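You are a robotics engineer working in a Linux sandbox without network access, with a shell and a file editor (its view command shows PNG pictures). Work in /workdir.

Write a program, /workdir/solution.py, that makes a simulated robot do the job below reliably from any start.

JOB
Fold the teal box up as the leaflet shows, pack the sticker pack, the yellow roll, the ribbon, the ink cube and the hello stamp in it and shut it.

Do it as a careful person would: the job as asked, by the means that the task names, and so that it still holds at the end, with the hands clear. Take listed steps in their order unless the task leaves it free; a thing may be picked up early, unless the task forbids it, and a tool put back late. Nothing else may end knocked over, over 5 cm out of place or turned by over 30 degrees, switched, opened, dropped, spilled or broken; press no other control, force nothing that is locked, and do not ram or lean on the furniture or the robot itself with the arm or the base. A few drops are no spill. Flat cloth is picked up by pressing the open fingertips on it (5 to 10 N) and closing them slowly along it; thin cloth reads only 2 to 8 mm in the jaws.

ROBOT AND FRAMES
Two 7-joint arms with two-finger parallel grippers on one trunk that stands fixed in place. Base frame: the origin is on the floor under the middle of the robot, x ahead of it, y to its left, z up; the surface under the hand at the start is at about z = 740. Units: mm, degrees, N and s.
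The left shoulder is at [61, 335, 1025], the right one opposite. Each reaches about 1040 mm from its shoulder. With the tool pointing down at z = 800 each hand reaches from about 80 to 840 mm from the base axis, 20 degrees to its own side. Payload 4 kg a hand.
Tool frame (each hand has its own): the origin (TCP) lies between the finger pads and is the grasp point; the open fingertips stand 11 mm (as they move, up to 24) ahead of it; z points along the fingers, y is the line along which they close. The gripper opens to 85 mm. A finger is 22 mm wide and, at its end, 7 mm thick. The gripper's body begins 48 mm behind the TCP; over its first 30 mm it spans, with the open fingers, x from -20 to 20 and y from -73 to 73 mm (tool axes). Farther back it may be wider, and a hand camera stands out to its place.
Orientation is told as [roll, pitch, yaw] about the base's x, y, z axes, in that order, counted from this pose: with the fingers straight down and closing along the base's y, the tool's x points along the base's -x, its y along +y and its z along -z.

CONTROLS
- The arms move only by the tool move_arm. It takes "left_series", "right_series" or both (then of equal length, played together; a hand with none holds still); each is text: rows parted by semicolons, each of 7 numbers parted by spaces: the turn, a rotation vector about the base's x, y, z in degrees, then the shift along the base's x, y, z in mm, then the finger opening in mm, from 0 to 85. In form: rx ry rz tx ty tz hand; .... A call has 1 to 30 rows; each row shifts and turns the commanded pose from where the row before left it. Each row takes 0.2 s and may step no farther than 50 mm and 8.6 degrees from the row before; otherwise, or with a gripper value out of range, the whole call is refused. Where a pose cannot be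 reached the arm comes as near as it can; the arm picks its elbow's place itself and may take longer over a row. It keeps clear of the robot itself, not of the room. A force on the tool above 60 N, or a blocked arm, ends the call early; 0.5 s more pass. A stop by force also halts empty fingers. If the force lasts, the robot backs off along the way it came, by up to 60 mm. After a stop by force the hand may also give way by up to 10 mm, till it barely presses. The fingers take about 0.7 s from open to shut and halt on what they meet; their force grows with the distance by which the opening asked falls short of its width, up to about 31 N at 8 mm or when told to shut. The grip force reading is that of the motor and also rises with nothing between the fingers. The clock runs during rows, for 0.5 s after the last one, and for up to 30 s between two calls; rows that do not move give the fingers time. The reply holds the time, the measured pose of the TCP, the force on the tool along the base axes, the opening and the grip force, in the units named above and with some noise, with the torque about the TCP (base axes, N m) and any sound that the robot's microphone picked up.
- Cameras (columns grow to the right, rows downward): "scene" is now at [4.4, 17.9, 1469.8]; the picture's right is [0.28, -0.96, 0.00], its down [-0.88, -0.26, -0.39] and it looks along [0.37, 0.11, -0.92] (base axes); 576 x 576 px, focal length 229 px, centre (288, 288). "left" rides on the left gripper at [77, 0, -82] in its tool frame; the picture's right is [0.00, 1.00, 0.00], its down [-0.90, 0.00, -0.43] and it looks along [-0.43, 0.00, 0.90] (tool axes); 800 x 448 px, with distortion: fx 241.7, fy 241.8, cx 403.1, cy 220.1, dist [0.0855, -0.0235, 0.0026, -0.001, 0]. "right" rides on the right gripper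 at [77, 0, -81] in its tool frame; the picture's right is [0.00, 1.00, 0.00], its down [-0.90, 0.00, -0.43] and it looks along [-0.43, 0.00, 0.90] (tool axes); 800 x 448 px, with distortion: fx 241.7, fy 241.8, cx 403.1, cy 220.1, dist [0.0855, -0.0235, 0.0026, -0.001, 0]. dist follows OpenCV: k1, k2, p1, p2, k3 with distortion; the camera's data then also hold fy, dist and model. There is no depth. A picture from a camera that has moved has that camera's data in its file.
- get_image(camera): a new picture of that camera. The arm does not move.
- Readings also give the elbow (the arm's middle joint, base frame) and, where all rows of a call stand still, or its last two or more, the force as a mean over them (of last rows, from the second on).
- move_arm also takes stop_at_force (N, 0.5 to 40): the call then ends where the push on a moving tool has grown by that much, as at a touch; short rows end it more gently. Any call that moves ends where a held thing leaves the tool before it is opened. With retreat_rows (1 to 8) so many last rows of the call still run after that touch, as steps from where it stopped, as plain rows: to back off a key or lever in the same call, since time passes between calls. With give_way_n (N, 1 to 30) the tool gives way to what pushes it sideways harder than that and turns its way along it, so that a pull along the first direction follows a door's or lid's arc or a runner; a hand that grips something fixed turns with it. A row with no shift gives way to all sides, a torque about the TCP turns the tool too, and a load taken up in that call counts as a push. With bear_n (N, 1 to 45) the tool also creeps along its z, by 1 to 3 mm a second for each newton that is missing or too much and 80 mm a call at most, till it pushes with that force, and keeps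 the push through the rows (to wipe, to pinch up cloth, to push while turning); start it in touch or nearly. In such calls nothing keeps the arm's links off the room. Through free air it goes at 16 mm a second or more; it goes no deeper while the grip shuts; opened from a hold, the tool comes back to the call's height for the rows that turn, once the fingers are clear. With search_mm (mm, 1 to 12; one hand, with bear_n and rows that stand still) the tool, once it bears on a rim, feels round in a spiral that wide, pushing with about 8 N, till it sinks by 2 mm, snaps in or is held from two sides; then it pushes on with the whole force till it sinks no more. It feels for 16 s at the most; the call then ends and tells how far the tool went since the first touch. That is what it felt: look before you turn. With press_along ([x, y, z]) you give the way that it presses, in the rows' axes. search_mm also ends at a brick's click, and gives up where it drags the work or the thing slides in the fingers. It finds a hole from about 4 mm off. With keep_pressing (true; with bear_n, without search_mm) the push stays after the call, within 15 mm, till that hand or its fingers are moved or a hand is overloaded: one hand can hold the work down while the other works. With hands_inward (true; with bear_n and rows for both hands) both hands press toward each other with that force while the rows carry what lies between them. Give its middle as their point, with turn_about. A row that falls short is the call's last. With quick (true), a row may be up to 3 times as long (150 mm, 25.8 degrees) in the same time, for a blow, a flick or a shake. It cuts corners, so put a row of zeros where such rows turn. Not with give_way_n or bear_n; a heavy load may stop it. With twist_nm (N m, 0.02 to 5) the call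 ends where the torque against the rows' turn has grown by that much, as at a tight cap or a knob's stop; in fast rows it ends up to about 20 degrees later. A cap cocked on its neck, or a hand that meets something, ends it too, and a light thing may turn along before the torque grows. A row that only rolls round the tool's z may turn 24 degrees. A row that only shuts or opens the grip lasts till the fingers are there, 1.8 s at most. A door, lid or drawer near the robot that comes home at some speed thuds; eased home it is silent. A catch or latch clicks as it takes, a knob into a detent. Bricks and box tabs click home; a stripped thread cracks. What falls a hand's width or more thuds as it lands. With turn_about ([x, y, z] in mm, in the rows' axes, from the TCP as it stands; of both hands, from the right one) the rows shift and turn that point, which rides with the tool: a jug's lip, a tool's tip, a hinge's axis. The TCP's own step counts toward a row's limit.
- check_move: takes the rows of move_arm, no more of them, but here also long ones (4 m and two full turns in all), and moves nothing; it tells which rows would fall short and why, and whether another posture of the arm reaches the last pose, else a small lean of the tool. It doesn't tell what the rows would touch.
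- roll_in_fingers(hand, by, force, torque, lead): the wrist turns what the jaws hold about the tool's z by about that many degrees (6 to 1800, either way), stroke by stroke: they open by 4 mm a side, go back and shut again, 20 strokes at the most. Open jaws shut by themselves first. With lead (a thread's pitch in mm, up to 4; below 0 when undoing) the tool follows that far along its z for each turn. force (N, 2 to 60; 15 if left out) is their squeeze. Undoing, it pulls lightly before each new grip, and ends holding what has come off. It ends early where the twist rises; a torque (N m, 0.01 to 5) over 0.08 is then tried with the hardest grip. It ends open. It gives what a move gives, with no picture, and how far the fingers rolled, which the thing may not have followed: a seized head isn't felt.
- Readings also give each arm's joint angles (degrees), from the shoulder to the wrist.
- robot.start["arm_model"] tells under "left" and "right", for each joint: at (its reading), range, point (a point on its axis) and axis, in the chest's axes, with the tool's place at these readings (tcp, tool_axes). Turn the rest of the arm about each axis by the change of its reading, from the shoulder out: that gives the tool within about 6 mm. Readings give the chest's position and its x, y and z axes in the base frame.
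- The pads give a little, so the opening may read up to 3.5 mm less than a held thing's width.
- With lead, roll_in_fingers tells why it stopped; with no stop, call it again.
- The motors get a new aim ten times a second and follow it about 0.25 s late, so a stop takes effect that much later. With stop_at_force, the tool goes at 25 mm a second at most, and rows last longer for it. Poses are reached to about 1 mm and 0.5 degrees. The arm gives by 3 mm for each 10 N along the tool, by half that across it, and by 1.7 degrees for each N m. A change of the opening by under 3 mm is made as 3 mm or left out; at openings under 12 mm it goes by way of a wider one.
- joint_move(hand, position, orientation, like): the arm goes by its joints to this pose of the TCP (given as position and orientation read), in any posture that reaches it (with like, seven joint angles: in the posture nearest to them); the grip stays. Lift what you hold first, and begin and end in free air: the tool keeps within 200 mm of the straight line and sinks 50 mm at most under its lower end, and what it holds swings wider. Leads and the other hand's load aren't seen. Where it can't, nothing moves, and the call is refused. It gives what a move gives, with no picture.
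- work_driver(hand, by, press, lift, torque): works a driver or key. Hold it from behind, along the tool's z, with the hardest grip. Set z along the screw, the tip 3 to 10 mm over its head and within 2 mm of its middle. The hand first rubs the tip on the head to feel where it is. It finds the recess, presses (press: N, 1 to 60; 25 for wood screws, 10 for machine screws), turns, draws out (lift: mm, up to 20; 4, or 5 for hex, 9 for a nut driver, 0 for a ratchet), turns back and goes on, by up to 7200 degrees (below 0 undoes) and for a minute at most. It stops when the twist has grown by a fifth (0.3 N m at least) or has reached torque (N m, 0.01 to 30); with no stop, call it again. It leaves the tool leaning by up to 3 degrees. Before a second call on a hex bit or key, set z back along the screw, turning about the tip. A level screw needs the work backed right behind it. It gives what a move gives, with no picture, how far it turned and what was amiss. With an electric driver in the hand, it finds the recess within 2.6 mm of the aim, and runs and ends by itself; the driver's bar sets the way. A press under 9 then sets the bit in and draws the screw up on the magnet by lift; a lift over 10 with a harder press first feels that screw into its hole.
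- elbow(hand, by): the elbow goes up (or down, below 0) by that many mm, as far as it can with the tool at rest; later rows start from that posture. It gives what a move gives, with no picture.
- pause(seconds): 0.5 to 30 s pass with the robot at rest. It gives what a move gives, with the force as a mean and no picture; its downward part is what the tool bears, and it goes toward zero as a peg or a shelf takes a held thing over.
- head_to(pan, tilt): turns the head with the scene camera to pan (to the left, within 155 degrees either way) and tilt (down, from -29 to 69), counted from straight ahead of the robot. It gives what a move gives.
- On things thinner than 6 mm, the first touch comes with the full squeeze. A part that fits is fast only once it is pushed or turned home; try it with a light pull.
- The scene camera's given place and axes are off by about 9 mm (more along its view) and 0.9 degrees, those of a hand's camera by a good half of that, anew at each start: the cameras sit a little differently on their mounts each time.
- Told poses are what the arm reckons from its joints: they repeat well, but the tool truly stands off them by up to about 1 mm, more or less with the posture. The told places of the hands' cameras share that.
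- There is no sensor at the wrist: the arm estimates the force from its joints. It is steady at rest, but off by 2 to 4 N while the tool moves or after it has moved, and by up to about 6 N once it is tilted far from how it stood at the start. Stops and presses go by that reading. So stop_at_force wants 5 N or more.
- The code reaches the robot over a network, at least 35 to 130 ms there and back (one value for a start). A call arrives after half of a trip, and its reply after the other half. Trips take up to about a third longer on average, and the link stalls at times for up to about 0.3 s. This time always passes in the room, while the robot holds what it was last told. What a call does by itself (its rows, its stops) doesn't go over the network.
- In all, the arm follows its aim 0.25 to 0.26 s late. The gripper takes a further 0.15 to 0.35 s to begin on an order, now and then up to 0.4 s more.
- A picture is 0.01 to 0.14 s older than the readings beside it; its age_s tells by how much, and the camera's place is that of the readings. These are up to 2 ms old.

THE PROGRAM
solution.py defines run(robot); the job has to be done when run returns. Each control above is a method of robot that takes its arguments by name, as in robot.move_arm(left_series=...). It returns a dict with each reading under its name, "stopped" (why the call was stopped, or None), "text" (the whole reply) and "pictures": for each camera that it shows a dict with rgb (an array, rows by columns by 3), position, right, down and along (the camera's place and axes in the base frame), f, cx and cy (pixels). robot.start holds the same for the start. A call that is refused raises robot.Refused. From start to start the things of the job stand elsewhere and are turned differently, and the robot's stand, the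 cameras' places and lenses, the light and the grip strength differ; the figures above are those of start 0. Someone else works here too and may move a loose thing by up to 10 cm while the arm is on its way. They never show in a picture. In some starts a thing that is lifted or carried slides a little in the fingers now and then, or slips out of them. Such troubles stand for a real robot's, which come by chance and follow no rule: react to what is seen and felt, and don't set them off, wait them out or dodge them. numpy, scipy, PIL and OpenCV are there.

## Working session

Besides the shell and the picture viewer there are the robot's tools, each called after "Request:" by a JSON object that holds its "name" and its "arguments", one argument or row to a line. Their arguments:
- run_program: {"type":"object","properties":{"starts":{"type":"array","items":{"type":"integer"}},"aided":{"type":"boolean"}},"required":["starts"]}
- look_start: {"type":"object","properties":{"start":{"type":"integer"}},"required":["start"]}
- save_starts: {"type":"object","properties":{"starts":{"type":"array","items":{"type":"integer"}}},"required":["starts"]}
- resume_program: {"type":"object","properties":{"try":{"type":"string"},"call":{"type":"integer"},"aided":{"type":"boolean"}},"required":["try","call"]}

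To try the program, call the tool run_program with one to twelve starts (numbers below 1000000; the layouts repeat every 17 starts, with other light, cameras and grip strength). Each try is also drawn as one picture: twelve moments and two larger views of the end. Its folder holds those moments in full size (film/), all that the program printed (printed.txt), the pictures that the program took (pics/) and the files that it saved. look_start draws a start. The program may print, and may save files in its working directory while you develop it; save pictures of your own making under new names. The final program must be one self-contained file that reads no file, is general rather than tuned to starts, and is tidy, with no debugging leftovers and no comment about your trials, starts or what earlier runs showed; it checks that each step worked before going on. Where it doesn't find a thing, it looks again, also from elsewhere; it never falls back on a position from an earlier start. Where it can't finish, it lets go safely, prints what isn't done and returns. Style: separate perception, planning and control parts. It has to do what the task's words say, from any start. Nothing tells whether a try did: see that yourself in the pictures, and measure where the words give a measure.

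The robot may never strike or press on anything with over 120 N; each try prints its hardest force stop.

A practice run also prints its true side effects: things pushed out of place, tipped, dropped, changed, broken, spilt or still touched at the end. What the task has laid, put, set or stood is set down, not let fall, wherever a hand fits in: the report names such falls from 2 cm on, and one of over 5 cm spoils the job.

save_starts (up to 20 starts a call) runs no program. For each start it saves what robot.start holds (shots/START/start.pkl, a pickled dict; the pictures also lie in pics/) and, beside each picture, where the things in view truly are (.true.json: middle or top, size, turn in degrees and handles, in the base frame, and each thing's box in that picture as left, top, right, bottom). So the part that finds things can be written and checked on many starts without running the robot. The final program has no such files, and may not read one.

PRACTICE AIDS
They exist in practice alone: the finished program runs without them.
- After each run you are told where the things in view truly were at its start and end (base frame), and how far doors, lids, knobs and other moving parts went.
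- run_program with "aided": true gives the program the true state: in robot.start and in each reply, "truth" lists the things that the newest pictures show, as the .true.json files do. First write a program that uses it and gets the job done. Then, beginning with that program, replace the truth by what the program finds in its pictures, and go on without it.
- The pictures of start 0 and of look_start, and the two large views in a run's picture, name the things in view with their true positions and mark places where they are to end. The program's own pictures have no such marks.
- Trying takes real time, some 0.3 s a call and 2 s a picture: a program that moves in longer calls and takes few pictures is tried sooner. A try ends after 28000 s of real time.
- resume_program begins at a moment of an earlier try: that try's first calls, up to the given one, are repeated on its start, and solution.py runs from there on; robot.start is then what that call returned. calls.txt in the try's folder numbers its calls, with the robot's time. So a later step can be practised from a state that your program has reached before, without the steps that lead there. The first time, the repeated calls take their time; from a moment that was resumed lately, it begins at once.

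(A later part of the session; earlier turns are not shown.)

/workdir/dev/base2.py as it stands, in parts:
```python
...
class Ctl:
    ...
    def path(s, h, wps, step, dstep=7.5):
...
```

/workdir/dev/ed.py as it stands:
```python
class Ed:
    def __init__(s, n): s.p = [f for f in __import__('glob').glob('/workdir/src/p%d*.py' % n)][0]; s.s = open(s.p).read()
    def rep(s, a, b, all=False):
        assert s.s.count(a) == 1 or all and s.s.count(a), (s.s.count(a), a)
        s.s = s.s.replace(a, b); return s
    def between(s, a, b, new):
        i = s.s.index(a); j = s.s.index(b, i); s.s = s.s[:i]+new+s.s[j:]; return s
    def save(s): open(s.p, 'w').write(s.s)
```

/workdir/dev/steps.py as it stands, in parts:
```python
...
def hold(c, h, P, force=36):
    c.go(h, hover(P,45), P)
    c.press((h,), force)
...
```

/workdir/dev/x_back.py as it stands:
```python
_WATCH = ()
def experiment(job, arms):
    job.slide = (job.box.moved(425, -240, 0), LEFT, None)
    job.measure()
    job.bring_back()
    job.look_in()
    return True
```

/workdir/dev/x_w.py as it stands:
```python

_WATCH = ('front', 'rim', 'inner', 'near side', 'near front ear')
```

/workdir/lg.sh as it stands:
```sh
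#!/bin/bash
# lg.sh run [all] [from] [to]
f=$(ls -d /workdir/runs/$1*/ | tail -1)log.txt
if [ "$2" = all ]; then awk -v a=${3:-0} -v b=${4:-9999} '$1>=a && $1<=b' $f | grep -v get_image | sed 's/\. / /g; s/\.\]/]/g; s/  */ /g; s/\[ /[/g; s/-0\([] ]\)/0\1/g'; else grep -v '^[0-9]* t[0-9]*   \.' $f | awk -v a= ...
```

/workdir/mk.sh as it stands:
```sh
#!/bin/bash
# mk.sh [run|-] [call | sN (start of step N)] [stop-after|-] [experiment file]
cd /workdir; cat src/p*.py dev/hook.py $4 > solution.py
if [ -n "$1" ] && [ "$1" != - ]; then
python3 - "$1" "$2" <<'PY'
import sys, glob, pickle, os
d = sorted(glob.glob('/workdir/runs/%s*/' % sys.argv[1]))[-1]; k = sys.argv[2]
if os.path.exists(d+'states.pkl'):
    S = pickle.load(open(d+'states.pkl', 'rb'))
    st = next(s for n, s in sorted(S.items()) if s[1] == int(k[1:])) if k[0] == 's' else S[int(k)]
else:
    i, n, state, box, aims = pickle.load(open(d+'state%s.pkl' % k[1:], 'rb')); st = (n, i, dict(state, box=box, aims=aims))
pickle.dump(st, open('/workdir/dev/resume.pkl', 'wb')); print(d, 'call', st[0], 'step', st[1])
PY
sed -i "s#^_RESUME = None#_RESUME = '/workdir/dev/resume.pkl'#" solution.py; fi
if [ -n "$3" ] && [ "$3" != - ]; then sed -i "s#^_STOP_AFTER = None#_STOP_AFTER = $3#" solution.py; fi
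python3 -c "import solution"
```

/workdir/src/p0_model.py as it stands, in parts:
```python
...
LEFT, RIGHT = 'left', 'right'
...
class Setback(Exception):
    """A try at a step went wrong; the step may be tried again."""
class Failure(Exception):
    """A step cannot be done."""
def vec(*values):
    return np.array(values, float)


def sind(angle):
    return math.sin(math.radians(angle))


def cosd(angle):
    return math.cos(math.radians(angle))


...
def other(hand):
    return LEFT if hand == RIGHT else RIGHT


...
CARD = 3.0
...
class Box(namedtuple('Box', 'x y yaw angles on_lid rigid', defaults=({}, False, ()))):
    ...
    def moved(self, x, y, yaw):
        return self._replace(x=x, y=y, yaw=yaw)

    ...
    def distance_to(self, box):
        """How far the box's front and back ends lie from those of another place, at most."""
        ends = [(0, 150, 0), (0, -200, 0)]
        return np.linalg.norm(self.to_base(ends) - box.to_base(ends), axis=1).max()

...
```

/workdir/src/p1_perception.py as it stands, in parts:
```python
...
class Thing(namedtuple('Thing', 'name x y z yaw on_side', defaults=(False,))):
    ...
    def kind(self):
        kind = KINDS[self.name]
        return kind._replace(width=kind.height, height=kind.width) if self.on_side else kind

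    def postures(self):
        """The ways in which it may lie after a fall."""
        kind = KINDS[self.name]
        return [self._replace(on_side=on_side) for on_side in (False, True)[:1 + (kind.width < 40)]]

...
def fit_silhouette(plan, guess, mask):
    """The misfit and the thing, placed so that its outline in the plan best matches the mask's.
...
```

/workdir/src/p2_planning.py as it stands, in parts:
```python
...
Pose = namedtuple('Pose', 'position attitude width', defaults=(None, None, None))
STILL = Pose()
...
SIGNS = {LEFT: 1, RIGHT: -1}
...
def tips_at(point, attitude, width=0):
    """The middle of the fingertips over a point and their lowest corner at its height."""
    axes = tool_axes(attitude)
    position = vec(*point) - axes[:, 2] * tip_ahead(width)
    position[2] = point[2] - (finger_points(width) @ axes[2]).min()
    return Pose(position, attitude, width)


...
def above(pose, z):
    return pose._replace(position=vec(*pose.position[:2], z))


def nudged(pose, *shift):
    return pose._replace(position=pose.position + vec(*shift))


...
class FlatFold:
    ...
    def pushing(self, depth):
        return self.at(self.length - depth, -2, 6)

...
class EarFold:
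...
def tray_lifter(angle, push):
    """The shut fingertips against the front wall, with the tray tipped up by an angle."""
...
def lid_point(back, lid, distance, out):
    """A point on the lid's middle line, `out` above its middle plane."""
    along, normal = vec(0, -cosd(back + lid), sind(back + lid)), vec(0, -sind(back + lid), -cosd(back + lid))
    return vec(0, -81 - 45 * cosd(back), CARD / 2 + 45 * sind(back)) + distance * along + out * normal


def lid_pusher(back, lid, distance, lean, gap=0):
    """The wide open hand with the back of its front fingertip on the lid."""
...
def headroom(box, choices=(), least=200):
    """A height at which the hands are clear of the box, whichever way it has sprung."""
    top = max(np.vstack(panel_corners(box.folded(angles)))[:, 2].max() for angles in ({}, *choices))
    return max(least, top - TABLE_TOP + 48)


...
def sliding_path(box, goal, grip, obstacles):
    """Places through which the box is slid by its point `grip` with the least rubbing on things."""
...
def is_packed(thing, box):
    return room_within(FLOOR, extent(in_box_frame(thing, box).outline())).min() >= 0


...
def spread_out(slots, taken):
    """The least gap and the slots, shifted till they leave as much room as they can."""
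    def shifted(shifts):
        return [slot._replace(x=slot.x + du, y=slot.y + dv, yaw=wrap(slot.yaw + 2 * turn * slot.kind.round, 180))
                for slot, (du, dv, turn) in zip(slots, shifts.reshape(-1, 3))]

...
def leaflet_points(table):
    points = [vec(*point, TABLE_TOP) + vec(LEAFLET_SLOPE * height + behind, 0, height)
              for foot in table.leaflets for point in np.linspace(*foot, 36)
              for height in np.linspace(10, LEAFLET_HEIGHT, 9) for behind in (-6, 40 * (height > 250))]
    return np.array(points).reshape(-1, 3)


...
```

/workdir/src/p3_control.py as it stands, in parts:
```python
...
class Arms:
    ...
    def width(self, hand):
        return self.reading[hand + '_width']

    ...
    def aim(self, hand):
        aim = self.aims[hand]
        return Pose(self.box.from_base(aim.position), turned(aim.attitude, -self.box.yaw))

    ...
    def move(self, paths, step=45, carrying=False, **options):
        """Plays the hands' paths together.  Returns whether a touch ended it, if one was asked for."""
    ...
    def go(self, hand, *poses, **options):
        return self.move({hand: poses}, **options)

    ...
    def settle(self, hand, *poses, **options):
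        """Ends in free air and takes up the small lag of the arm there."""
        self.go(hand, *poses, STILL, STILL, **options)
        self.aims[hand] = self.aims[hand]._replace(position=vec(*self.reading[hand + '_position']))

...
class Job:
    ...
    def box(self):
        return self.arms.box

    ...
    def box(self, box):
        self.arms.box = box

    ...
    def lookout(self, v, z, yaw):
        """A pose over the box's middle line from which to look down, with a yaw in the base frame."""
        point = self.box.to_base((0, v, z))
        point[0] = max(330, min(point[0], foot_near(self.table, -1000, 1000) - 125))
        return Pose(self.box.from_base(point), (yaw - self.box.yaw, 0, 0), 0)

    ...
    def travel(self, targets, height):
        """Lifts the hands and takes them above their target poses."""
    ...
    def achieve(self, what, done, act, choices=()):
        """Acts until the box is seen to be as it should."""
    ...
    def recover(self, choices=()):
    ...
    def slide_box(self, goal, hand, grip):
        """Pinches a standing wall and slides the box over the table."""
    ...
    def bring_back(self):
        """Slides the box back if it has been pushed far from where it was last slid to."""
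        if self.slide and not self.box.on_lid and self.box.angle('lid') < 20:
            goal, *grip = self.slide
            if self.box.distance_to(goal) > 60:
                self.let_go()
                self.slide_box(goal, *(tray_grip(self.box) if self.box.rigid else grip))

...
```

Request:
{"name": "resume_program", "arguments": {
  "try": "080_start69",
  "call": 345,
  "aided": true
}}

```text
start 69: the program crashed; ended at 895 s after 61 calls; force stops 0; side effects: none; picture: runs/082_start69/film.png
truly, at the start (base frame, mm): teal box middle [402.0, -199.0, 741.0], turned 170.0 degrees; sticker pack middle [590.0, 133.0, 748.0], turned -83.0 degrees; teal box inside top [401.0, -201.0, 743.0], turned 170.0 degrees; yellow roll middle [290.0, 123.0, 751.0], turned -173.0 degrees; ribbon middle [481.0, 64.0, 749.0], turned 157.0 degrees; ink cube middle [654.0, 103.0, 749.0], turned 2.0 degrees; hello stamp middle [401.0, 202.0, 750.0], turned -180.0 degrees; black thumb nut middle [500.0, 400.0, 867.0], turned -90.0 degrees; new roller middle [450.0, 280.0, 754.0], turned -90.0 degrees; white drive gear middle [500.0, 400.0, 853.0], turned -90.0 degrees; orange collar middle [500.0, 400.0, 841.0], turned -90.0 degrees; teal box front wall middle [420.0, -97.0, 741.0], turned to -0.0 degrees (shut 90.0, open 0.0); ball bearing middle [500.0, 400.0, 829.0], turned -90.0 degrees; teal box left side middle [509.0, -219.0, 741.0], turned to 0.0 degrees (shut 90.0, open 0.0); teal box wall top middle [425.0, -71.0, 741.0], turned to -0.0 degrees (shut 90.0, open 0.0); brass sleeve middle [500.0, 400.0, 815.0], turned -90.0 degrees
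truly, at the end (base frame, mm): teal box middle [394.0, -365.0, 741.0], turned 166.0 degrees; sticker pack middle [431.0, -345.0, 751.0], turned -13.0 degrees; teal box inside top [394.0, -367.0, 743.0], turned 166.0 degrees; yellow roll middle [369.0, -397.0, 754.0], turned 176.0 degrees; ribbon middle [350.0, -350.0, 752.0], turned 147.0 degrees; ink cube middle [361.0, -306.0, 752.0], turned -13.0 degrees; hello stamp middle [401.0, 202.0, 750.0], turned -178.0 degrees; teal box lid flap middle [336.0, -597.0, 879.0], turned to 54.3 degrees (shut 90.0, open 0.0); teal box lid middle [350.0, -538.0, 815.0], turned to -0.8 degrees (shut 90.0, open 0.0); teal box left lid wing middle [431.0, -550.0, 830.0], turned to 92.3 degrees (shut 90.0, open 0.0); teal box right lid wing middle [273.0, -510.0, 830.0], turned to 90.5 degrees (shut 90.0, open 0.0); teal box wall top middle [413.0, -289.0, 787.0], turned to 79.9 degrees (shut 90.0, open 0.0); teal box front wall middle [414.0, -286.0, 764.0], turned to 89.4 degrees (shut 90.0, open 0.0); teal box inner wall middle [412.0, -292.0, 766.0], turned to 99.0 degrees (shut 90.0, open 0.0); teal box right front ear middle [357.0, -275.0, 765.0], turned to 89.6 degrees (shut 90.0, open 0.0); teal box back wall middle [370.0, -461.0, 755.0], turned to 37.6 degrees (shut 90.0, open 0.0)
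truly, parts that move: teal box front wall turns from 90 (shut) to 0 (open) degrees: -0 at the start, -0 to 89.4 on the way, 89.4 at the end; teal box left side turns from 90 (shut) to 0 (open) degrees: 0 at the start, 0 to 88.7 on the way, 88.7 at the end; teal box wall top turns from 90 (shut) to 0 (open) degrees: -0 at the start, -0 to 79.9 on the way, 79.9 at the end; teal box lid flap turns from 90 (shut) to 0 (open) degrees: 54.3 at the start, 54.3 to 54.3 on the way, 54.3 at the end; teal box right lid wing turns from 90 (shut) to 0 (open) degrees: 90.6 at the start, 90.5 to 90.6 on the way, 90.5 at the end; teal box lid turns from 90 (shut) to 0 (open) degrees: -0.2 at the start, -0.8 to -0.2 on the way, -0.8 at the end; teal box left lid wing turns from 90 (shut) to 0 (open) degrees: 92.3 at the start, 92.3 to 92.3 on the way, 92.3 at the end; teal box left front ear turns from 90 (shut) to 0 (open) degrees: 89.6 at the start, 89.6 to 89.6 on the way, 89.6 at the end
sliding the box: a pose was out of reach
sliding the box: stopped in row 5 (left hand): the arm was blocked (hand on the other arm); the commanded pose is now the measured one
sliding the box: a pose was out of reach
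sliding the box: a pose was out of reach
sliding the box: a pose was out of reach
sliding the box: stopped in row 5 (left hand): the arm was blocked (hand on the other arm); the commanded pose is now the measured one
Traceback (most recent call last):
  File "solution.py", line 2173, in _dev
    if not experiment(job, job.arms): return
           ~~~~~~~~~~^^^^^^^^^^^^^^^
  File "solution.py", line 2188, in experiment
    job.bring_back()
    ~~~~~~~~~~~~~~^^
  File "solution.py", line 1716, in bring_back
    self.slide_box(goal, *(tray_grip(self.box) if self.box.rigid else grip))
    ~~~~~~~~~~~~~~^^^^^^^^^^^^^^^^^^^^^^^^^^^^^^^^^^^^^^^^^^^^^^^^^^^^^^^^^^
  File "solution.py", line 1708, in slide_box
    self.achieve('sliding the box', lambda: self.box.distance_to(goal) < 12, act)
    ~~~~~~~~~~~~^^^^^^^^^^^^^^^^^^^^^^^^^^^^^^^^^^^^^^^^^^^^^^^^^^^^^^^^^^^^^^^^^
  File "solution.py", line 1598, in achieve
    raise Failure(f'{what} did not work')
<run_path>.Failure: sliding the box did not work
```

```bash
cd /workdir; W=330 ./lg.sh 082_start69 all 345 372
```

```text
347 t0 M 0.83 0.86 all 0.87 [394.1 -365 -13.7] err [0.1 0 0.3] fs 89/? ns 89/? ffe 90/90 fbe 89/? nfe 90/? nbe 92/? front 90/89 rim 81/80 inner 98/99 back 37/38 flap 53/54 fw 92/92 nw 90/90
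348 t821 fly 1424 l [5 188 204] F[-3 29 -1] w0.0 r [2 67 204] F[3 -30 1] w33.5 j80,84 
349 t822 fly 1429 l [5 187 204] F[-2 28 -1] w0.0 r [2 67 204] F[3 -29 1] w33.5 j80,84 left_joint angles: [50.8, 49.8, -4.8, 48.4, 2.5, 80.1, -55.2] left hand out of reach, approached as far as the arm can: row 1 (row 1: the arm would meet the other arm; short by 18.0 mm and 2.0 degrees) right_joint angles: [-49.2, 55.9, -100.7, 
350 t823 fly 1429 l [5 187 204] F[-2 28 -1] w0.0 r [2 67 204] F[3 -29 1] w33.5 j80,84 left_joint angles: [50.8, 49.8, -4.8, 48.4, 2.5, 80.1, -55.2] left hand out of reach, approached as far as the arm can: row 1 (row 1: the arm would meet the other arm; short by 18.0 mm and 2.0 degrees) right_joint angles: [-49.2, 55.9, -100.7, 
351 t825 act 1693 l [-1 200 145] F[2 1 -2] w0.0 r [2 75 140] F[0 -1 2] w34.8 j79,82 stopped in row 4 (left hand): the arm was blocked (hand on the other arm); the commanded pose is now the measured one left_joint angles: [50.6, 54.5, -4.3, 49.6, 2.4, 79.3, -55.4] right_joint angles: [-46.3, 65.9, -98.9, 117.4, 64.4, 82.3, -87.0]
351 t825 !! sliding the box: a pose was out of reach
352 t826 release 1617 l [-2 199 145] F[2 1 -2] w0.0 r [2 72 205] F[1 0 2] w34.8 j80,88 
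353 t828 release 1617 l [-2 199 205] F[2 0 -1] w0.0 r [2 73 205] F[1 0 2] w34.8 j89,88 
354 t830 fly 1424 l [-1 149 205] F[2 0 -2] w0.0 r [0 -172 205] F[0 1 2] w0.0 j89,108 
356 t830 M 0.84 0.85 all 0.87 [394 -365.3 -13.8] err [0 -0.3 0.2] fs 89/89 ns 89/89 ffe 90/90 fbe 89/87 nfe 90/90 nbe 90/91 front 90/89 rim 81/80 inner 98/99 back 37/38 flap 53/54 fw 92/92 nw 91/90
357 t832 fly 1424 l [3 182 204] F[0 20 -2] w0.0 r [2 54 205] F[2 -20 3] w34.0 j83,85 left_joint angles: [52.3, 51.7, -4.0, 44.4, 3.1, 83.6, -55.3] right_joint angles: [-48.7, 54.2, -99.2, 110.8, 53.6, 85.7, -77.4] right hand out of reach, approached as far as the arm can: row 6 (row 6: the arm would meet the other arm; short by 
358 t833 fly 1424 l [3 181 205] F[-2 20 -1] w0.0 r [2 54 204] F[2 -20 3] w34.0 j83,85 left_joint angles: [52.2, 51.5, -4.1, 44.7, 3.0, 83.2, -55.3] right_joint angles: [-49.0, 54.4, -99.5, 110.9, 53.6, 85.5, -77.3] right hand out of reach, approached as far as the arm can: row 1 (row 1: the arm would meet the other arm; short by
359 t834 fly 1429 l [3 181 205] F[-2 20 -1] w0.0 r [2 54 204] F[2 -20 3] w34.0 j83,85 left_joint angles: [52.2, 51.5, -4.1, 44.7, 3.0, 83.2, -55.3] left hand out of reach, approached as far as the arm can: row 1 (row 1: the arm would meet the other arm; short by 11.0 mm and 1.0 degrees) right_joint angles: [-49.1, 54.4, -99.5, 1
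360 t835 fly 1429 l [3 181 205] F[-2 20 -1] w0.0 r [2 54 204] F[2 -20 3] w34.0 j83,85 left_joint angles: [52.2, 51.5, -4.1, 44.7, 3.0, 83.2, -55.3] left hand out of reach, approached as far as the arm can: row 1 (row 1: the arm would meet the other arm; short by 11.0 mm and 1.0 degrees) right_joint angles: [-49.1, 54.4, -99.5, 1
361 t836 act 1693 l [-6 203 113] F[1 1 -3] w0.0 r [1 73 104] F[-1 -2 3] w34.8 j82,72 stopped in row 5 (left hand): the arm was blocked (hand on the other arm); the commanded pose is now the measured one 
361 t836 !! sliding the box: stopped in row 5 (left hand): the arm was blocked (hand on the other arm); the commanded pose is now the measured one
362 t838 release 1617 l [-6 202 114] F[1 0 -1] w0.0 r [0 72 206] F[0 1 1] w34.8 j82,83 
363 t840 release 1617 l [-6 202 207] F[1 0 -3] w0.0 r [0 72 206] F[0 1 1] w34.8 j96,83 
364 t842 fly 1424 l [-1 149 206] F[1 0 -1] w0.0 r [-1 -172 206] F[0 1 2] w0.0 j90,101 
366 t842 M 0.84 0.86 all 0.88 [394 -365 -13.7] err [0 0 0.3] fs 89/89 ns 89/89 ffe 90/90 fbe 89/87 nfe 90/90 nbe 91/91 front 90/89 rim 81/80 inner 98/99 back 37/38 flap 53/54 fw 92/92 nw 91/90
367 t845 fly 1424 l [4 182 204] F[-2 22 -2] w0.0 r [1 56 205] F[3 -23 0] w34.0 j82,82 left_joint angles: [52.2, 51.3, -3.7, 45.2, 2.7, 82.9, -55.0] right_joint angles: [-49.5, 51.4, -96.7, 110.7, 51.4, 82.4, -74.9] right hand out of reach, approached as far as the arm can: row 6 (row 6: the arm would meet the other arm; short by
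368 t846 fly 1424 l [4 182 204] F[-2 22 -2] w0.0 r [1 57 205] F[3 -22 1] w34.0 j82,82 left_joint angles: [52.0, 51.1, -3.8, 45.6, 2.5, 82.4, -55.0] right_joint angles: [-49.9, 51.7, -97.0, 110.9, 51.4, 82.1, -74.8] right hand out of reach, approached as far as the arm can: row 1 (row 1: the arm would meet the other arm; short by
369 t847 fly 1429 l [4 182 204] F[-2 22 -2] w0.0 r [1 57 205] F[3 -22 1] w34.0 j82,82 left_joint angles: [52.0, 51.1, -3.8, 45.6, 2.5, 82.4, -55.0] left hand out of reach, approached as far as the arm can: row 1 (row 1: the arm would meet the other arm; short by 12.0 mm and 1.0 degrees) right_joint angles: [-49.9, 51.7, -97.0, 1
370 t847 fly 1429 l [4 182 204] F[-2 22 -2] w0.0 r [1 57 205] F[3 -22 1] w34.0 j82,82 left_joint angles: [52.0, 51.1, -3.8, 45.6, 2.5, 82.4, -55.0] left hand out of reach, approached as far as the arm can: row 1 (row 1: the arm would meet the other arm; short by 12.0 mm and 1.0 degrees) right_joint angles: [-49.9, 51.7, -97.0, 1
371 t849 act 1693 l [-5 203 113] F[3 2 -3] w0.0 r [1 74 106] F[2 0 2] w34.8 j81,71 stopped in row 4 (left hand): the arm was blocked (hand on the other arm); the commanded pose is now the measured one left_joint angles: [51.1, 58.6, -3.3, 47.0, 2.0, 81.5, -55.2] right_joint angles: [-45.0, 60.5, -87.3, 119.5, 64.5, 71.1, -84.4] 
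371 t849 !! sliding the box: a pose was out of reach
372 t851 release 1617 l [-5 202 115] F[1 0 -2] w0.0 r [0 73 205] F[1 1 1] w34.8 j82,81 
```

```bash
cd /workdir; cat > /tmp/e.py <<'EOF'
import sys; sys.path.insert(0,'/workdir/dev')
from ed import Ed
e = Ed(3)
e.between('''    def slide_box(self, goal, hand, grip):''','''    def bring_back(self):''','''    def slide_box(self, goal, hand, grip):
        """Pinches a standing wall and slides the box over the table, while the other hand watches."""
        watcher, side = other(hand), -SIGNS[hand]
        aside = side * max(170, 190 + side * grip.position[1])

        def act(_):
            arms, height = self.arms, headroom(self.box, least=150)
            if self.hold is None or self.hold.hand == hand:
                self.travel({hand: grip, watcher: self.lookout(aside, 0, side * 180)}, height)
            arms.settle(hand, above(grip, 100))
            arms.go(hand, grip, step=20)
            arms.go(hand, *[Pose(width=0)] * 4)
            if not 1.2 < arms.width(hand) < 14:
                raise Setback('the wall is not between the fingers')
            watch = Pose(vec(0, aside, height), arms.aim(watcher).attitude * vec(1, 0, 0))
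            self.travel({watcher: watch}, height)
            obstacles = np.vstack([leaflet_points(self.table)[::18], self.clutter,
                                   *map(thing_points, self.things.values())])
            for place in sliding_path(self.box, self.box.moved(*goal[:3]), grip.position, obstacles):
                self.box = place
                arms.move({hand: [grip._replace(width=None), STILL], watcher: [watch]}, step=15)
            arms.go(hand, *[Pose(width=grip.width)] * 3, above(grip, 105), step=25)

        self.slide = goal, hand, grip
        self.achieve('sliding the box', lambda: self.box.distance_to(goal) < 12, act)

''')
e.save()
EOF
python3 /tmp/e.py; ./mk.sh 080_start69 345 - dev/x_back.py
```

```text
/workdir/runs/080_start69/ call 345 step 11
```

Request:
{"name": "resume_program", "arguments": {
  "try": "080_start69",
  "call": 345,
  "aided": true
}}

```text
start 69: the program ran to its end; ended at 953 s after 55 calls; force stops 0; side effects: none; picture: runs/083_start69/film.png
truly, at the start (base frame, mm): teal box middle [402.0, -199.0, 741.0], turned 170.0 degrees; sticker pack middle [590.0, 133.0, 748.0], turned -83.0 degrees; teal box inside top [401.0, -201.0, 743.0], turned 170.0 degrees; yellow roll middle [290.0, 123.0, 751.0], turned -173.0 degrees; ribbon middle [481.0, 64.0, 749.0], turned 157.0 degrees; ink cube middle [654.0, 103.0, 749.0], turned 2.0 degrees; hello stamp middle [401.0, 202.0, 750.0], turned -180.0 degrees; black thumb nut middle [500.0, 400.0, 867.0], turned -90.0 degrees; new roller middle [450.0, 280.0, 754.0], turned -90.0 degrees; white drive gear middle [500.0, 400.0, 853.0], turned -90.0 degrees; orange collar middle [500.0, 400.0, 841.0], turned -90.0 degrees; teal box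 front wall middle [420.0, -97.0, 741.0], turned to -0.0 degrees (shut 90.0, open 0.0); ball bearing middle [500.0, 400.0, 829.0], turned -90.0 degrees; teal box left side middle [509.0, -219.0, 741.0], turned to 0.0 degrees (shut 90.0, open 0.0); teal box wall top middle [425.0, -71.0, 741.0], turned to -0.0 degrees (shut 90.0, open 0.0); brass sleeve middle [500.0, 400.0, 815.0], turned -90.0 degrees
truly, at the end (base frame, mm): teal box middle [426.0, -236.0, 741.0], turned -180.0 degrees; teal box inside top [426.0, -238.0, 743.0], turned -180.0 degrees; teal box wall top middle [426.0, -157.0, 787.0], turned to 80.1 degrees (shut 90.0, open 0.0); teal box front wall middle [426.0, -154.0, 764.0], turned to 89.4 degrees (shut 90.0, open 0.0); teal box lid flap middle [426.0, -166.0, 770.0], turned to 87.4 degrees (shut 90.0, open 0.0); teal box inner wall middle [426.0, -161.0, 766.0], turned to 98.9 degrees (shut 90.0, open 0.0); teal box left front ear middle [484.0, -157.0, 765.0], turned to 89.6 degrees (shut 90.0, open 0.0); teal box lid middle [426.0, -243.0, 787.0], turned to 92.1 degrees (shut 90.0, open 0.0); teal box right lid wing middle [344.0, -241.0, 770.0], turned to 89.5 degrees (shut 90.0, open 0.0); teal box right side middle [339.0, -237.0, 764.0], turned to 89.0 degrees (shut 90.0, open 0.0); teal box left lid wing middle [508.0, -239.0, 770.0], turned to 91.1 degrees (shut 90.0, open 0.0); teal box left side middle [513.0, -235.0, 764.0], turned to 89.0 degrees (shut 90.0, open 0.0); teal box back wall middle [427.0, -319.0, 764.0], turned to 87.3 degrees (shut 90.0, open 0.0); teal box leaflet middle [696.0, -181.0, 873.0], turned -92.0 degrees; new roller middle [450.0, 280.0, 754.0], turned -90.0 degrees
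truly, parts that move: teal box front wall turns from 90 (shut) to 0 (open) degrees: -0 at the start, -0 to 90.3 on the way, 89.4 at the end; teal box left side turns from 90 (shut) to 0 (open) degrees: 0 at the start, 0 to 89 on the way, 89 at the end; teal box wall top turns from 90 (shut) to 0 (open) degrees: -0 at the start, -0 to 80.2 on the way, 80.1 at the end; teal box lid flap turns from 90 (shut) to 0 (open) degrees: 54.3 at the start, 54.2 to 113.3 on the way, 87.4 at the end; teal box lid turns from 90 (shut) to 0 (open) degrees: -0.8 at the start, -0.8 to 92.1 on the way, 92.1 at the end; teal box left lid wing turns from 90 (shut) to 0 (open) degrees: 92.3 at the start, 91.1 to 92.3 on the way, 91.1 at the end; teal box right lid wing turns from 90 (shut) to 0 (open) degrees: 90.5 at the start, 89.5 to 90.5 on the way, 89.5 at the end; teal box inner wall turns from 90 (shut) to 0 (open) degrees: 99 at the start, 98.9 to 100.3 on the way, 98.9 at the end
done t=953
```

```bash
cd /workdir; python3 - <<'EOF'
import sys; sys.path.insert(0,'/workdir/dev')
from ed import Ed
e = Ed(3)
e.rep('''                self.recover()
        raise Failure(f'the {name} could not be packed')''','''                self.recover()
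        if upset or not self.is_packed(name):
            raise Failure(f'the {name} could not be packed')''')
e.save()
EOF
cat src/p*.py > /tmp/s.py; awk 'length>120{print FILENAME": "FNR": "length}' src/*.py; python3 -m pyflakes /tmp/s.py 2>&1 | head; python3 - <<'EOF'
import re, ast
s=open('/tmp/s.py').read()
t=ast.parse(s)
names=set()
for n in ast.walk(t):
    if isinstance(n,(ast.FunctionDef,ast.ClassDef)): names.add(n.name)
for n in t.body:
    if isinstance(n,ast.Assign):
        for x in ast.walk(n.targets[0]):
            if isinstance(x,ast.Name): names.add(x.id)
print([n for n in names if len(re.findall(r'\b'+n+r'\b',s))<2])
EOF
```

```text
src/p1_perception.py: 525: 123
src/p2_planning.py: 311: 122
src/p2_planning.py: 321: 133
src/p2_planning.py: 462: 122
src/p3_control.py: 359: 123
src/p3_control.py: 432: 121
src/p3_control.py: 544: 121
src/p3_control.py: 654: 123
python3.13: No module named pyflakes
['run']
```

```bash
cd /workdir; python3 - <<'EOF'
import sys; sys.path.insert(0,'/workdir/dev')
from ed import Ed
e = Ed(1)
e.rep('''            cost, thing = min(fit_silhouette(plan, way, body) for way in (guess.postures() if name in fallen else [guess]))
''','''            ways = guess.postures() if name in fallen else [guess]
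            cost, thing = min(fit_silhouette(plan, way, body) for way in ways)
''')
e.save()
e = Ed(2)
e.rep('''    start = lid_pusher(back - 2, lid - 2, 140, 38, gap=14) if lid < 20 else lid_pusher(back - 2, lid - 2, 100, 40, gap=20)
''','''    distance, lean, gap = (140, 38, 14) if lid < 20 else (100, 40, 20)
    start = lid_pusher(back - 2, lid - 2, distance, lean, gap)
''')
e.rep('''    slope = lid + flap
    point = lid_point(90, lid, 151, 0) + vec(0, 29 * sind(slope) - CARD / 2 * cosd(slope), 29 * cosd(slope) + CARD / 2 * sind(slope))
''','''    along, out = vec(0, sind(lid + flap), cosd(lid + flap)), vec(0, -cosd(lid + flap), sind(lid + flap))
    point = lid_point(90, lid, 151, 0) + 29 * along + CARD / 2 * out
''')
e.rep('''    best = shifted(minimize(crowding, np.zeros(3 * len(slots)), method='SLSQP', options={'maxiter': 25, 'eps': 1e-3}).x)
''','''    result = minimize(crowding, np.zeros(3 * len(slots)), method='SLSQP', options={'maxiter': 25, 'eps': 1e-3})
    best = shifted(result.x)
''')
e.rep('''        return spread_out([thing._replace(x=u, y=v, z=CARD, yaw=yaw) for thing, (u, v, yaw) in zip(queue, places)], taken)
''','''        slots = [thing._replace(x=u, y=v, z=CARD, yaw=yaw) for thing, (u, v, yaw) in zip(queue, places)]
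        return spread_out(slots, taken)
''')
e.save()
e = Ed(3)
e.rep('''        arms.move({hand: [fold.pushing(depth), STILL, STILL], helper: [nudged(arms.aim(helper), *(8 * fold.out))]}, step=3)
''','''        braced = nudged(arms.aim(helper), *(8 * fold.out))
        arms.move({hand: [fold.pushing(depth), STILL, STILL], helper: [braced]}, step=3)
''')
e.rep('''        grip = tips_at(fold.hinge + 2 * fold.out + 20 * fold.away + vec(0, 0, 15), (fold.yaw, *(10 * fold.away[:2])), 45)
''','''        point = fold.hinge + 2 * fold.out + 20 * fold.away + vec(0, 0, 15)
        grip = tips_at(point, (fold.yaw, *(10 * fold.away[:2])), 45)
''')
e.rep('''            self.arms.go(LEFT, *[tray_lifter(a, 4) for a in range(86, 55, -6)], tray_lifter(52, 0), tray_lifter(50, -30))
''','''            self.arms.go(LEFT, *[tray_lifter(a, 4) for a in range(86, 55, -6)],
                         tray_lifter(52, 0), tray_lifter(50, -30))
''')
e.rep('''        self.load = transfer._replace(place=transfer.place._replace(width=transfer.place.width + width - thing.kind.width))
''','''        opening = transfer.place.width + width - thing.kind.width
        self.load = transfer._replace(place=transfer.place._replace(width=opening))
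''')
e.save()
EOF
awk 'length>120{print FILENAME": "FNR": "length}' src/*.py; ./mk.sh - - - dev/x_w.py; rm -rf src_bak_0130; cp -r src src_bak_0130
```

```text
(no output)
```

Request:
{"name": "run_program", "arguments": {
  "starts": [74,75,76,77,78,79,80,81,82,83,88,90],
  "aided": true
}}

```text
start 74: the program ran to its end; ended at 1222 s after 401 calls; force stops 0; side effects: none; picture: runs/084_start74/film.png
truly, at the start (base frame, mm): teal box middle [420.0, -298.0, 741.0], turned 169.0 degrees; sticker pack middle [594.0, -22.0, 748.0], turned -63.0 degrees; teal box inside top [420.0, -300.0, 743.0], turned 169.0 degrees; yellow roll middle [438.0, 22.0, 751.0], turned -90.0 degrees; ribbon middle [494.0, -77.0, 749.0], turned -168.0 degrees; ink cube middle [692.0, 47.0, 749.0], turned 15.0 degrees; hello stamp middle [509.0, 117.0, 750.0], turned 163.0 degrees; teal box left side middle [528.0, -319.0, 741.0], turned to 0.0 degrees (shut 90.0, open 0.0); teal box left front ear middle [548.0, -214.0, 741.0], turned to -0.0 degrees (shut 90.0, open 0.0); teal box left back ear middle [508.0, -421.0, 741.0], turned to 0.0 degrees (shut 90.0, open 0.0); teal box leaflet middle [777.0, -305.0, 873.0], turned -90.0 degrees; teal box front wall middle [440.0, -196.0, 741.0], turned to -0.0 degrees (shut 90.0, open 0.0); teal box back wall middle [401.0, -401.0, 741.0], turned to -0.0 degrees (shut 90.0, open 0.0); black thumb nut middle [550.0, 300.0, 867.0], turned -90.0 degrees; teal box wall top middle [445.0, -170.0, 741.0], turned to -0.0 degrees (shut 90.0, open 0.0); white drive gear middle [550.0, 300.0, 853.0], turned -90.0 degrees
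truly, at the end (base frame, mm): teal box middle [445.0, -238.0, 741.0], turned -178.0 degrees; sticker pack middle [550.0, -59.0, 748.0], turned -49.0 degrees; teal box inside top [446.0, -239.0, 743.0], turned -178.0 degrees; yellow roll middle [438.0, 22.0, 751.0], turned -90.0 degrees; ribbon middle [494.0, -77.0, 749.0], turned -168.0 degrees; ink cube middle [692.0, 47.0, 749.0], turned 15.0 degrees; hello stamp middle [509.0, 117.0, 750.0], turned 163.0 degrees; teal box lid flap middle [453.0, -471.0, 886.0], turned to 52.0 degrees (shut 90.0, open 0.0); teal box lid middle [451.0, -413.0, 819.0], turned to -0.1 degrees (shut 90.0, open 0.0); teal box left lid wing middle [530.0, -402.0, 834.0], turned to 99.4 degrees (shut 90.0, open 0.0); teal box right lid wing middle [370.0, -407.0, 834.0], turned to 93.1 degrees (shut 90.0, open 0.0); teal box wall top middle [443.0, -159.0, 787.0], turned to 79.8 degrees (shut 90.0, open 0.0); teal box front wall middle [443.0, -156.0, 764.0], turned to 89.4 degrees (shut 90.0, open 0.0); teal box inner wall middle [443.0, -163.0, 766.0], turned to 99.2 degrees (shut 90.0, open 0.0); teal box left front ear middle [501.0, -157.0, 765.0], turned to 89.6 degrees (shut 90.0, open 0.0); teal box back wall middle [449.0, -337.0, 756.0], turned to 39.6 degrees (shut 90.0, open 0.0)
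truly, parts that move: teal box left side turns from 90 (shut) to 0 (open) degrees: 0 at the start, 0 to 148.4 on the way, 88.7 at the end; teal box left front ear turns from 90 (shut) to 0 (open) degrees: -0 at the start, -34.1 to 150.6 on the way, 89.6 at the end; teal box left back ear turns from 90 (shut) to 0 (open) degrees: 0 at the start, -34.1 to 154.5 on the way, 86.1 at the end; teal box front wall turns from 90 (shut) to 0 (open) degrees: -0 at the start, -0.1 to 90.7 on the way, 89.4 at the end; teal box back wall turns from 90 (shut) to 0 (open) degrees: -0 at the start, -0.1 to 91.1 on the way, 39.6 at the end; teal box wall top turns from 90 (shut) to 0 (open) degrees: -0 at the start, -0 to 98.4 on the way, 79.8 at the end; teal box lid turns from 90 (shut) to 0 (open) degrees: 0 at the start, -0.2 to 1.4 on the way, -0.1 at the end; teal box inner wall turns from 90 (shut) to 0 (open) degrees: 0 at the start, 0 to 110.3 on the way, 99.2 at the end
packing the sticker pack: it slipped out of the fingers
packing the sticker pack: there is no room to take it
packing the sticker pack: there is no room to take it
packing the sticker pack: there is no room to take it
packing the sticker pack: there is no room to take it
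packing the sticker pack: there is no room to take it
packing the sticker pack: there is no room to take it
packing the sticker pack: there is no room to take it
packing the sticker pack: there is no room to take it
packing the sticker pack: there is no room to take it
packing the sticker pack: there is no room to take it
packing the sticker pack: there is no room to take it
Stopped at packing the sticker pack the sticker pack could not be packed

start 75: the program ran to its end; ended at 825 s after 348 calls; force stops 0; side effects: none; picture: runs/084_start75/film.png
truly, at the start (base frame, mm): teal box middle [487.0, -228.0, 741.0], turned -170.0 degrees; sticker pack middle [530.0, 92.0, 748.0], turned 71.0 degrees; teal box inside top [487.0, -230.0, 743.0], turned -170.0 degrees; yellow roll middle [452.0, 56.0, 751.0], turned -86.0 degrees; ribbon middle [379.0, 234.0, 749.0], turned -18.0 degrees; ink cube middle [567.0, -10.0, 749.0], turned -45.0 degrees; hello stamp middle [606.0, 186.0, 750.0], turned -82.0 degrees; black thumb nut middle [550.0, 400.0, 867.0], turned -90.0 degrees; white drive gear middle [550.0, 400.0, 853.0], turned -90.0 degrees; orange collar middle [550.0, 400.0, 841.0], turned -90.0 degrees; ball bearing middle [550.0, 400.0, 829.0], turned -90.0 degrees; new roller middle [500.0, 280.0, 754.0], turned -90.0 degrees; brass sleeve middle [550.0, 400.0, 815.0], turned -90.0 degrees; green guide wheel middle [550.0, 400.0, 801.0], turned -90.0 degrees; worn roller middle [550.0, 400.0, 782.0], turned -90.0 degrees; teal box front wall middle [469.0, -125.0, 741.0], turned to -0.0 degrees (shut 90.0, open 0.0)
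truly, at the end (base frame, mm): teal box middle [449.0, -230.0, 741.0], turned -179.0 degrees; teal box inside top [450.0, -232.0, 743.0], turned -179.0 degrees; teal box wall top middle [448.0, -152.0, 787.0], turned to 81.6 degrees (shut 90.0, open 0.0); teal box front wall middle [448.0, -148.0, 764.0], turned to 89.4 degrees (shut 90.0, open 0.0); teal box lid flap middle [449.0, -160.0, 769.0], turned to 87.1 degrees (shut 90.0, open 0.0); teal box inner wall middle [449.0, -156.0, 765.0], turned to 97.4 degrees (shut 90.0, open 0.0); teal box left front ear middle [507.0, -151.0, 764.0], turned to 89.6 degrees (shut 90.0, open 0.0); teal box lid middle [450.0, -237.0, 787.0], turned to 92.4 degrees (shut 90.0, open 0.0); teal box right lid wing middle [370.0, -235.0, 770.0], turned to 98.1 degrees (shut 90.0, open 0.0); teal box left lid wing middle [529.0, -233.0, 770.0], turned to 98.0 degrees (shut 90.0, open 0.0); teal box right side middle [363.0, -231.0, 764.0], turned to 89.1 degrees (shut 90.0, open 0.0); teal box left side middle [536.0, -229.0, 764.0], turned to 89.1 degrees (shut 90.0, open 0.0); teal box back wall middle [451.0, -313.0, 764.0], turned to 87.2 degrees (shut 90.0, open 0.0); teal box leaflet middle [755.0, -190.0, 873.0], turned -88.0 degrees; new roller middle [500.0, 280.0, 754.0], turned -90.0 degrees
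truly, parts that move: teal box front wall turns from 90 (shut) to 0 (open) degrees: -0 at the start, -0.2 to 90.7 on the way, 89.4 at the end; teal box lid turns from 90 (shut) to 0 (open) degrees: 0 at the start, -0.3 to 92.4 on the way, 92.4 at the end; teal box back wall turns from 90 (shut) to 0 (open) degrees: -0 at the start, -0.5 to 91.3 on the way, 87.2 at the end; teal box left lid wing turns from 90 (shut) to 0 (open) degrees: 0 at the start, 0 to 168.6 on the way, 98 at the end; teal box inner wall turns from 90 (shut) to 0 (open) degrees: 0 at the start, 0 to 123.6 on the way, 97.4 at the end; teal box left back ear turns from 90 (shut) to 0 (open) degrees: 0 at the start, -36 to 154.7 on the way, 89.4 at the end; teal box wall top turns from 90 (shut) to 0 (open) degrees: -0 at the start, -0 to 82.9 on the way, 81.6 at the end; teal box left front ear turns from 90 (shut) to 0 (open) degrees: -0 at the start, -36 to 150.6 on the way, 89.6 at the end
packing the ink cube: it slipped out of the fingers
done t=825

start 76: the program ran to its end; ended at 845 s after 356 calls; force stops 0; side effects: none; picture: runs/084_start76/film.png
truly, at the start (base frame, mm): teal box middle [396.0, -181.0, 741.0], turned 154.0 degrees; sticker pack middle [339.0, 145.0, 748.0], turned 164.0 degrees; teal box inside top [395.0, -183.0, 743.0], turned 154.0 degrees; yellow roll middle [640.0, 68.0, 751.0], turned -149.0 degrees; ribbon middle [535.0, 94.0, 749.0], turned -159.0 degrees; ink cube middle [298.0, 14.0, 749.0], turned -171.0 degrees; hello stamp middle [398.0, 58.0, 750.0], turned -44.0 degrees; black thumb nut middle [500.0, 400.0, 867.0], turned -90.0 degrees; white drive gear middle [500.0, 400.0, 853.0], turned -90.0 degrees; orange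 collar middle [500.0, 400.0, 841.0], turned -90.0 degrees; ball bearing middle [500.0, 400.0, 829.0], turned -90.0 degrees; new roller middle [450.0, 280.0, 754.0], turned -90.0 degrees; teal box left side middle [493.0, -230.0, 741.0], turned to 0.0 degrees (shut 90.0, open 0.0); brass sleeve middle [500.0, 400.0, 815.0], turned -90.0 degrees; green guide wheel middle [500.0, 400.0, 801.0], turned -90.0 degrees; teal box left back ear middle [447.0, -322.0, 741.0], turned to 0.0 degrees (shut 90.0, open 0.0)
truly, at the end (base frame, mm): teal box inside top [429.0, -232.0, 743.0], turned -179.0 degrees; teal box wall top middle [427.0, -152.0, 787.0], turned to 79.5 degrees (shut 90.0, open 0.0); teal box front wall middle [427.0, -148.0, 764.0], turned to 89.5 degrees (shut 90.0, open 0.0); teal box lid flap middle [427.0, -160.0, 770.0], turned to 87.2 degrees (shut 90.0, open 0.0); teal box inner wall middle [427.0, -155.0, 766.0], turned to 99.4 degrees (shut 90.0, open 0.0); teal box left front ear middle [485.0, -150.0, 764.0], turned to 89.6 degrees (shut 90.0, open 0.0); teal box lid middle [429.0, -237.0, 787.0], turned to 92.3 degrees (shut 90.0, open 0.0); teal box right lid wing middle [347.0, -236.0, 770.0], turned to 90.5 degrees (shut 90.0, open 0.0); teal box left lid wing middle [510.0, -232.0, 770.0], turned to 92.2 degrees (shut 90.0, open 0.0); teal box right side middle [342.0, -232.0, 764.0], turned to 89.0 degrees (shut 90.0, open 0.0); teal box left side middle [515.0, -228.0, 764.0], turned to 89.0 degrees (shut 90.0, open 0.0); teal box back wall middle [430.0, -313.0, 764.0], turned to 87.3 degrees (shut 90.0, open 0.0); teal box leaflet middle [726.0, -207.0, 873.0], turned -92.0 degrees; new roller middle [450.0, 280.0, 754.0], turned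 -90.0 degrees
truly, parts that move: teal box left side turns from 90 (shut) to 0 (open) degrees: 0 at the start, 0 to 151.5 on the way, 89 at the end; teal box left back ear turns from 90 (shut) to 0 (open) degrees: 0 at the start, -46 to 160.6 on the way, 89.4 at the end; teal box lid turns from 90 (shut) to 0 (open) degrees: -0 at the start, -0.4 to 92.3 on the way, 92.3 at the end; teal box back wall turns from 90 (shut) to 0 (open) degrees: -0 at the start, -0.8 to 91.4 on the way, 87.3 at the end; teal box inner wall turns from 90 (shut) to 0 (open) degrees: 0 at the start, 0 to 122.5 on the way, 99.4 at the end; teal box wall top turns from 90 (shut) to 0 (open) degrees: -0 at the start, -0 to 80.9 on the way, 79.5 at the end; teal box front wall turns from 90 (shut) to 0 (open) degrees: -0 at the start, -0.2 to 107.8 on the way, 89.5 at the end; teal box left lid wing turns from 90 (shut) to 0 (open) degrees: 0 at the start, 0 to 164.9 on the way, 92.2 at the end
locking the front wall: the doubled wall is not between the fingers
done t=845

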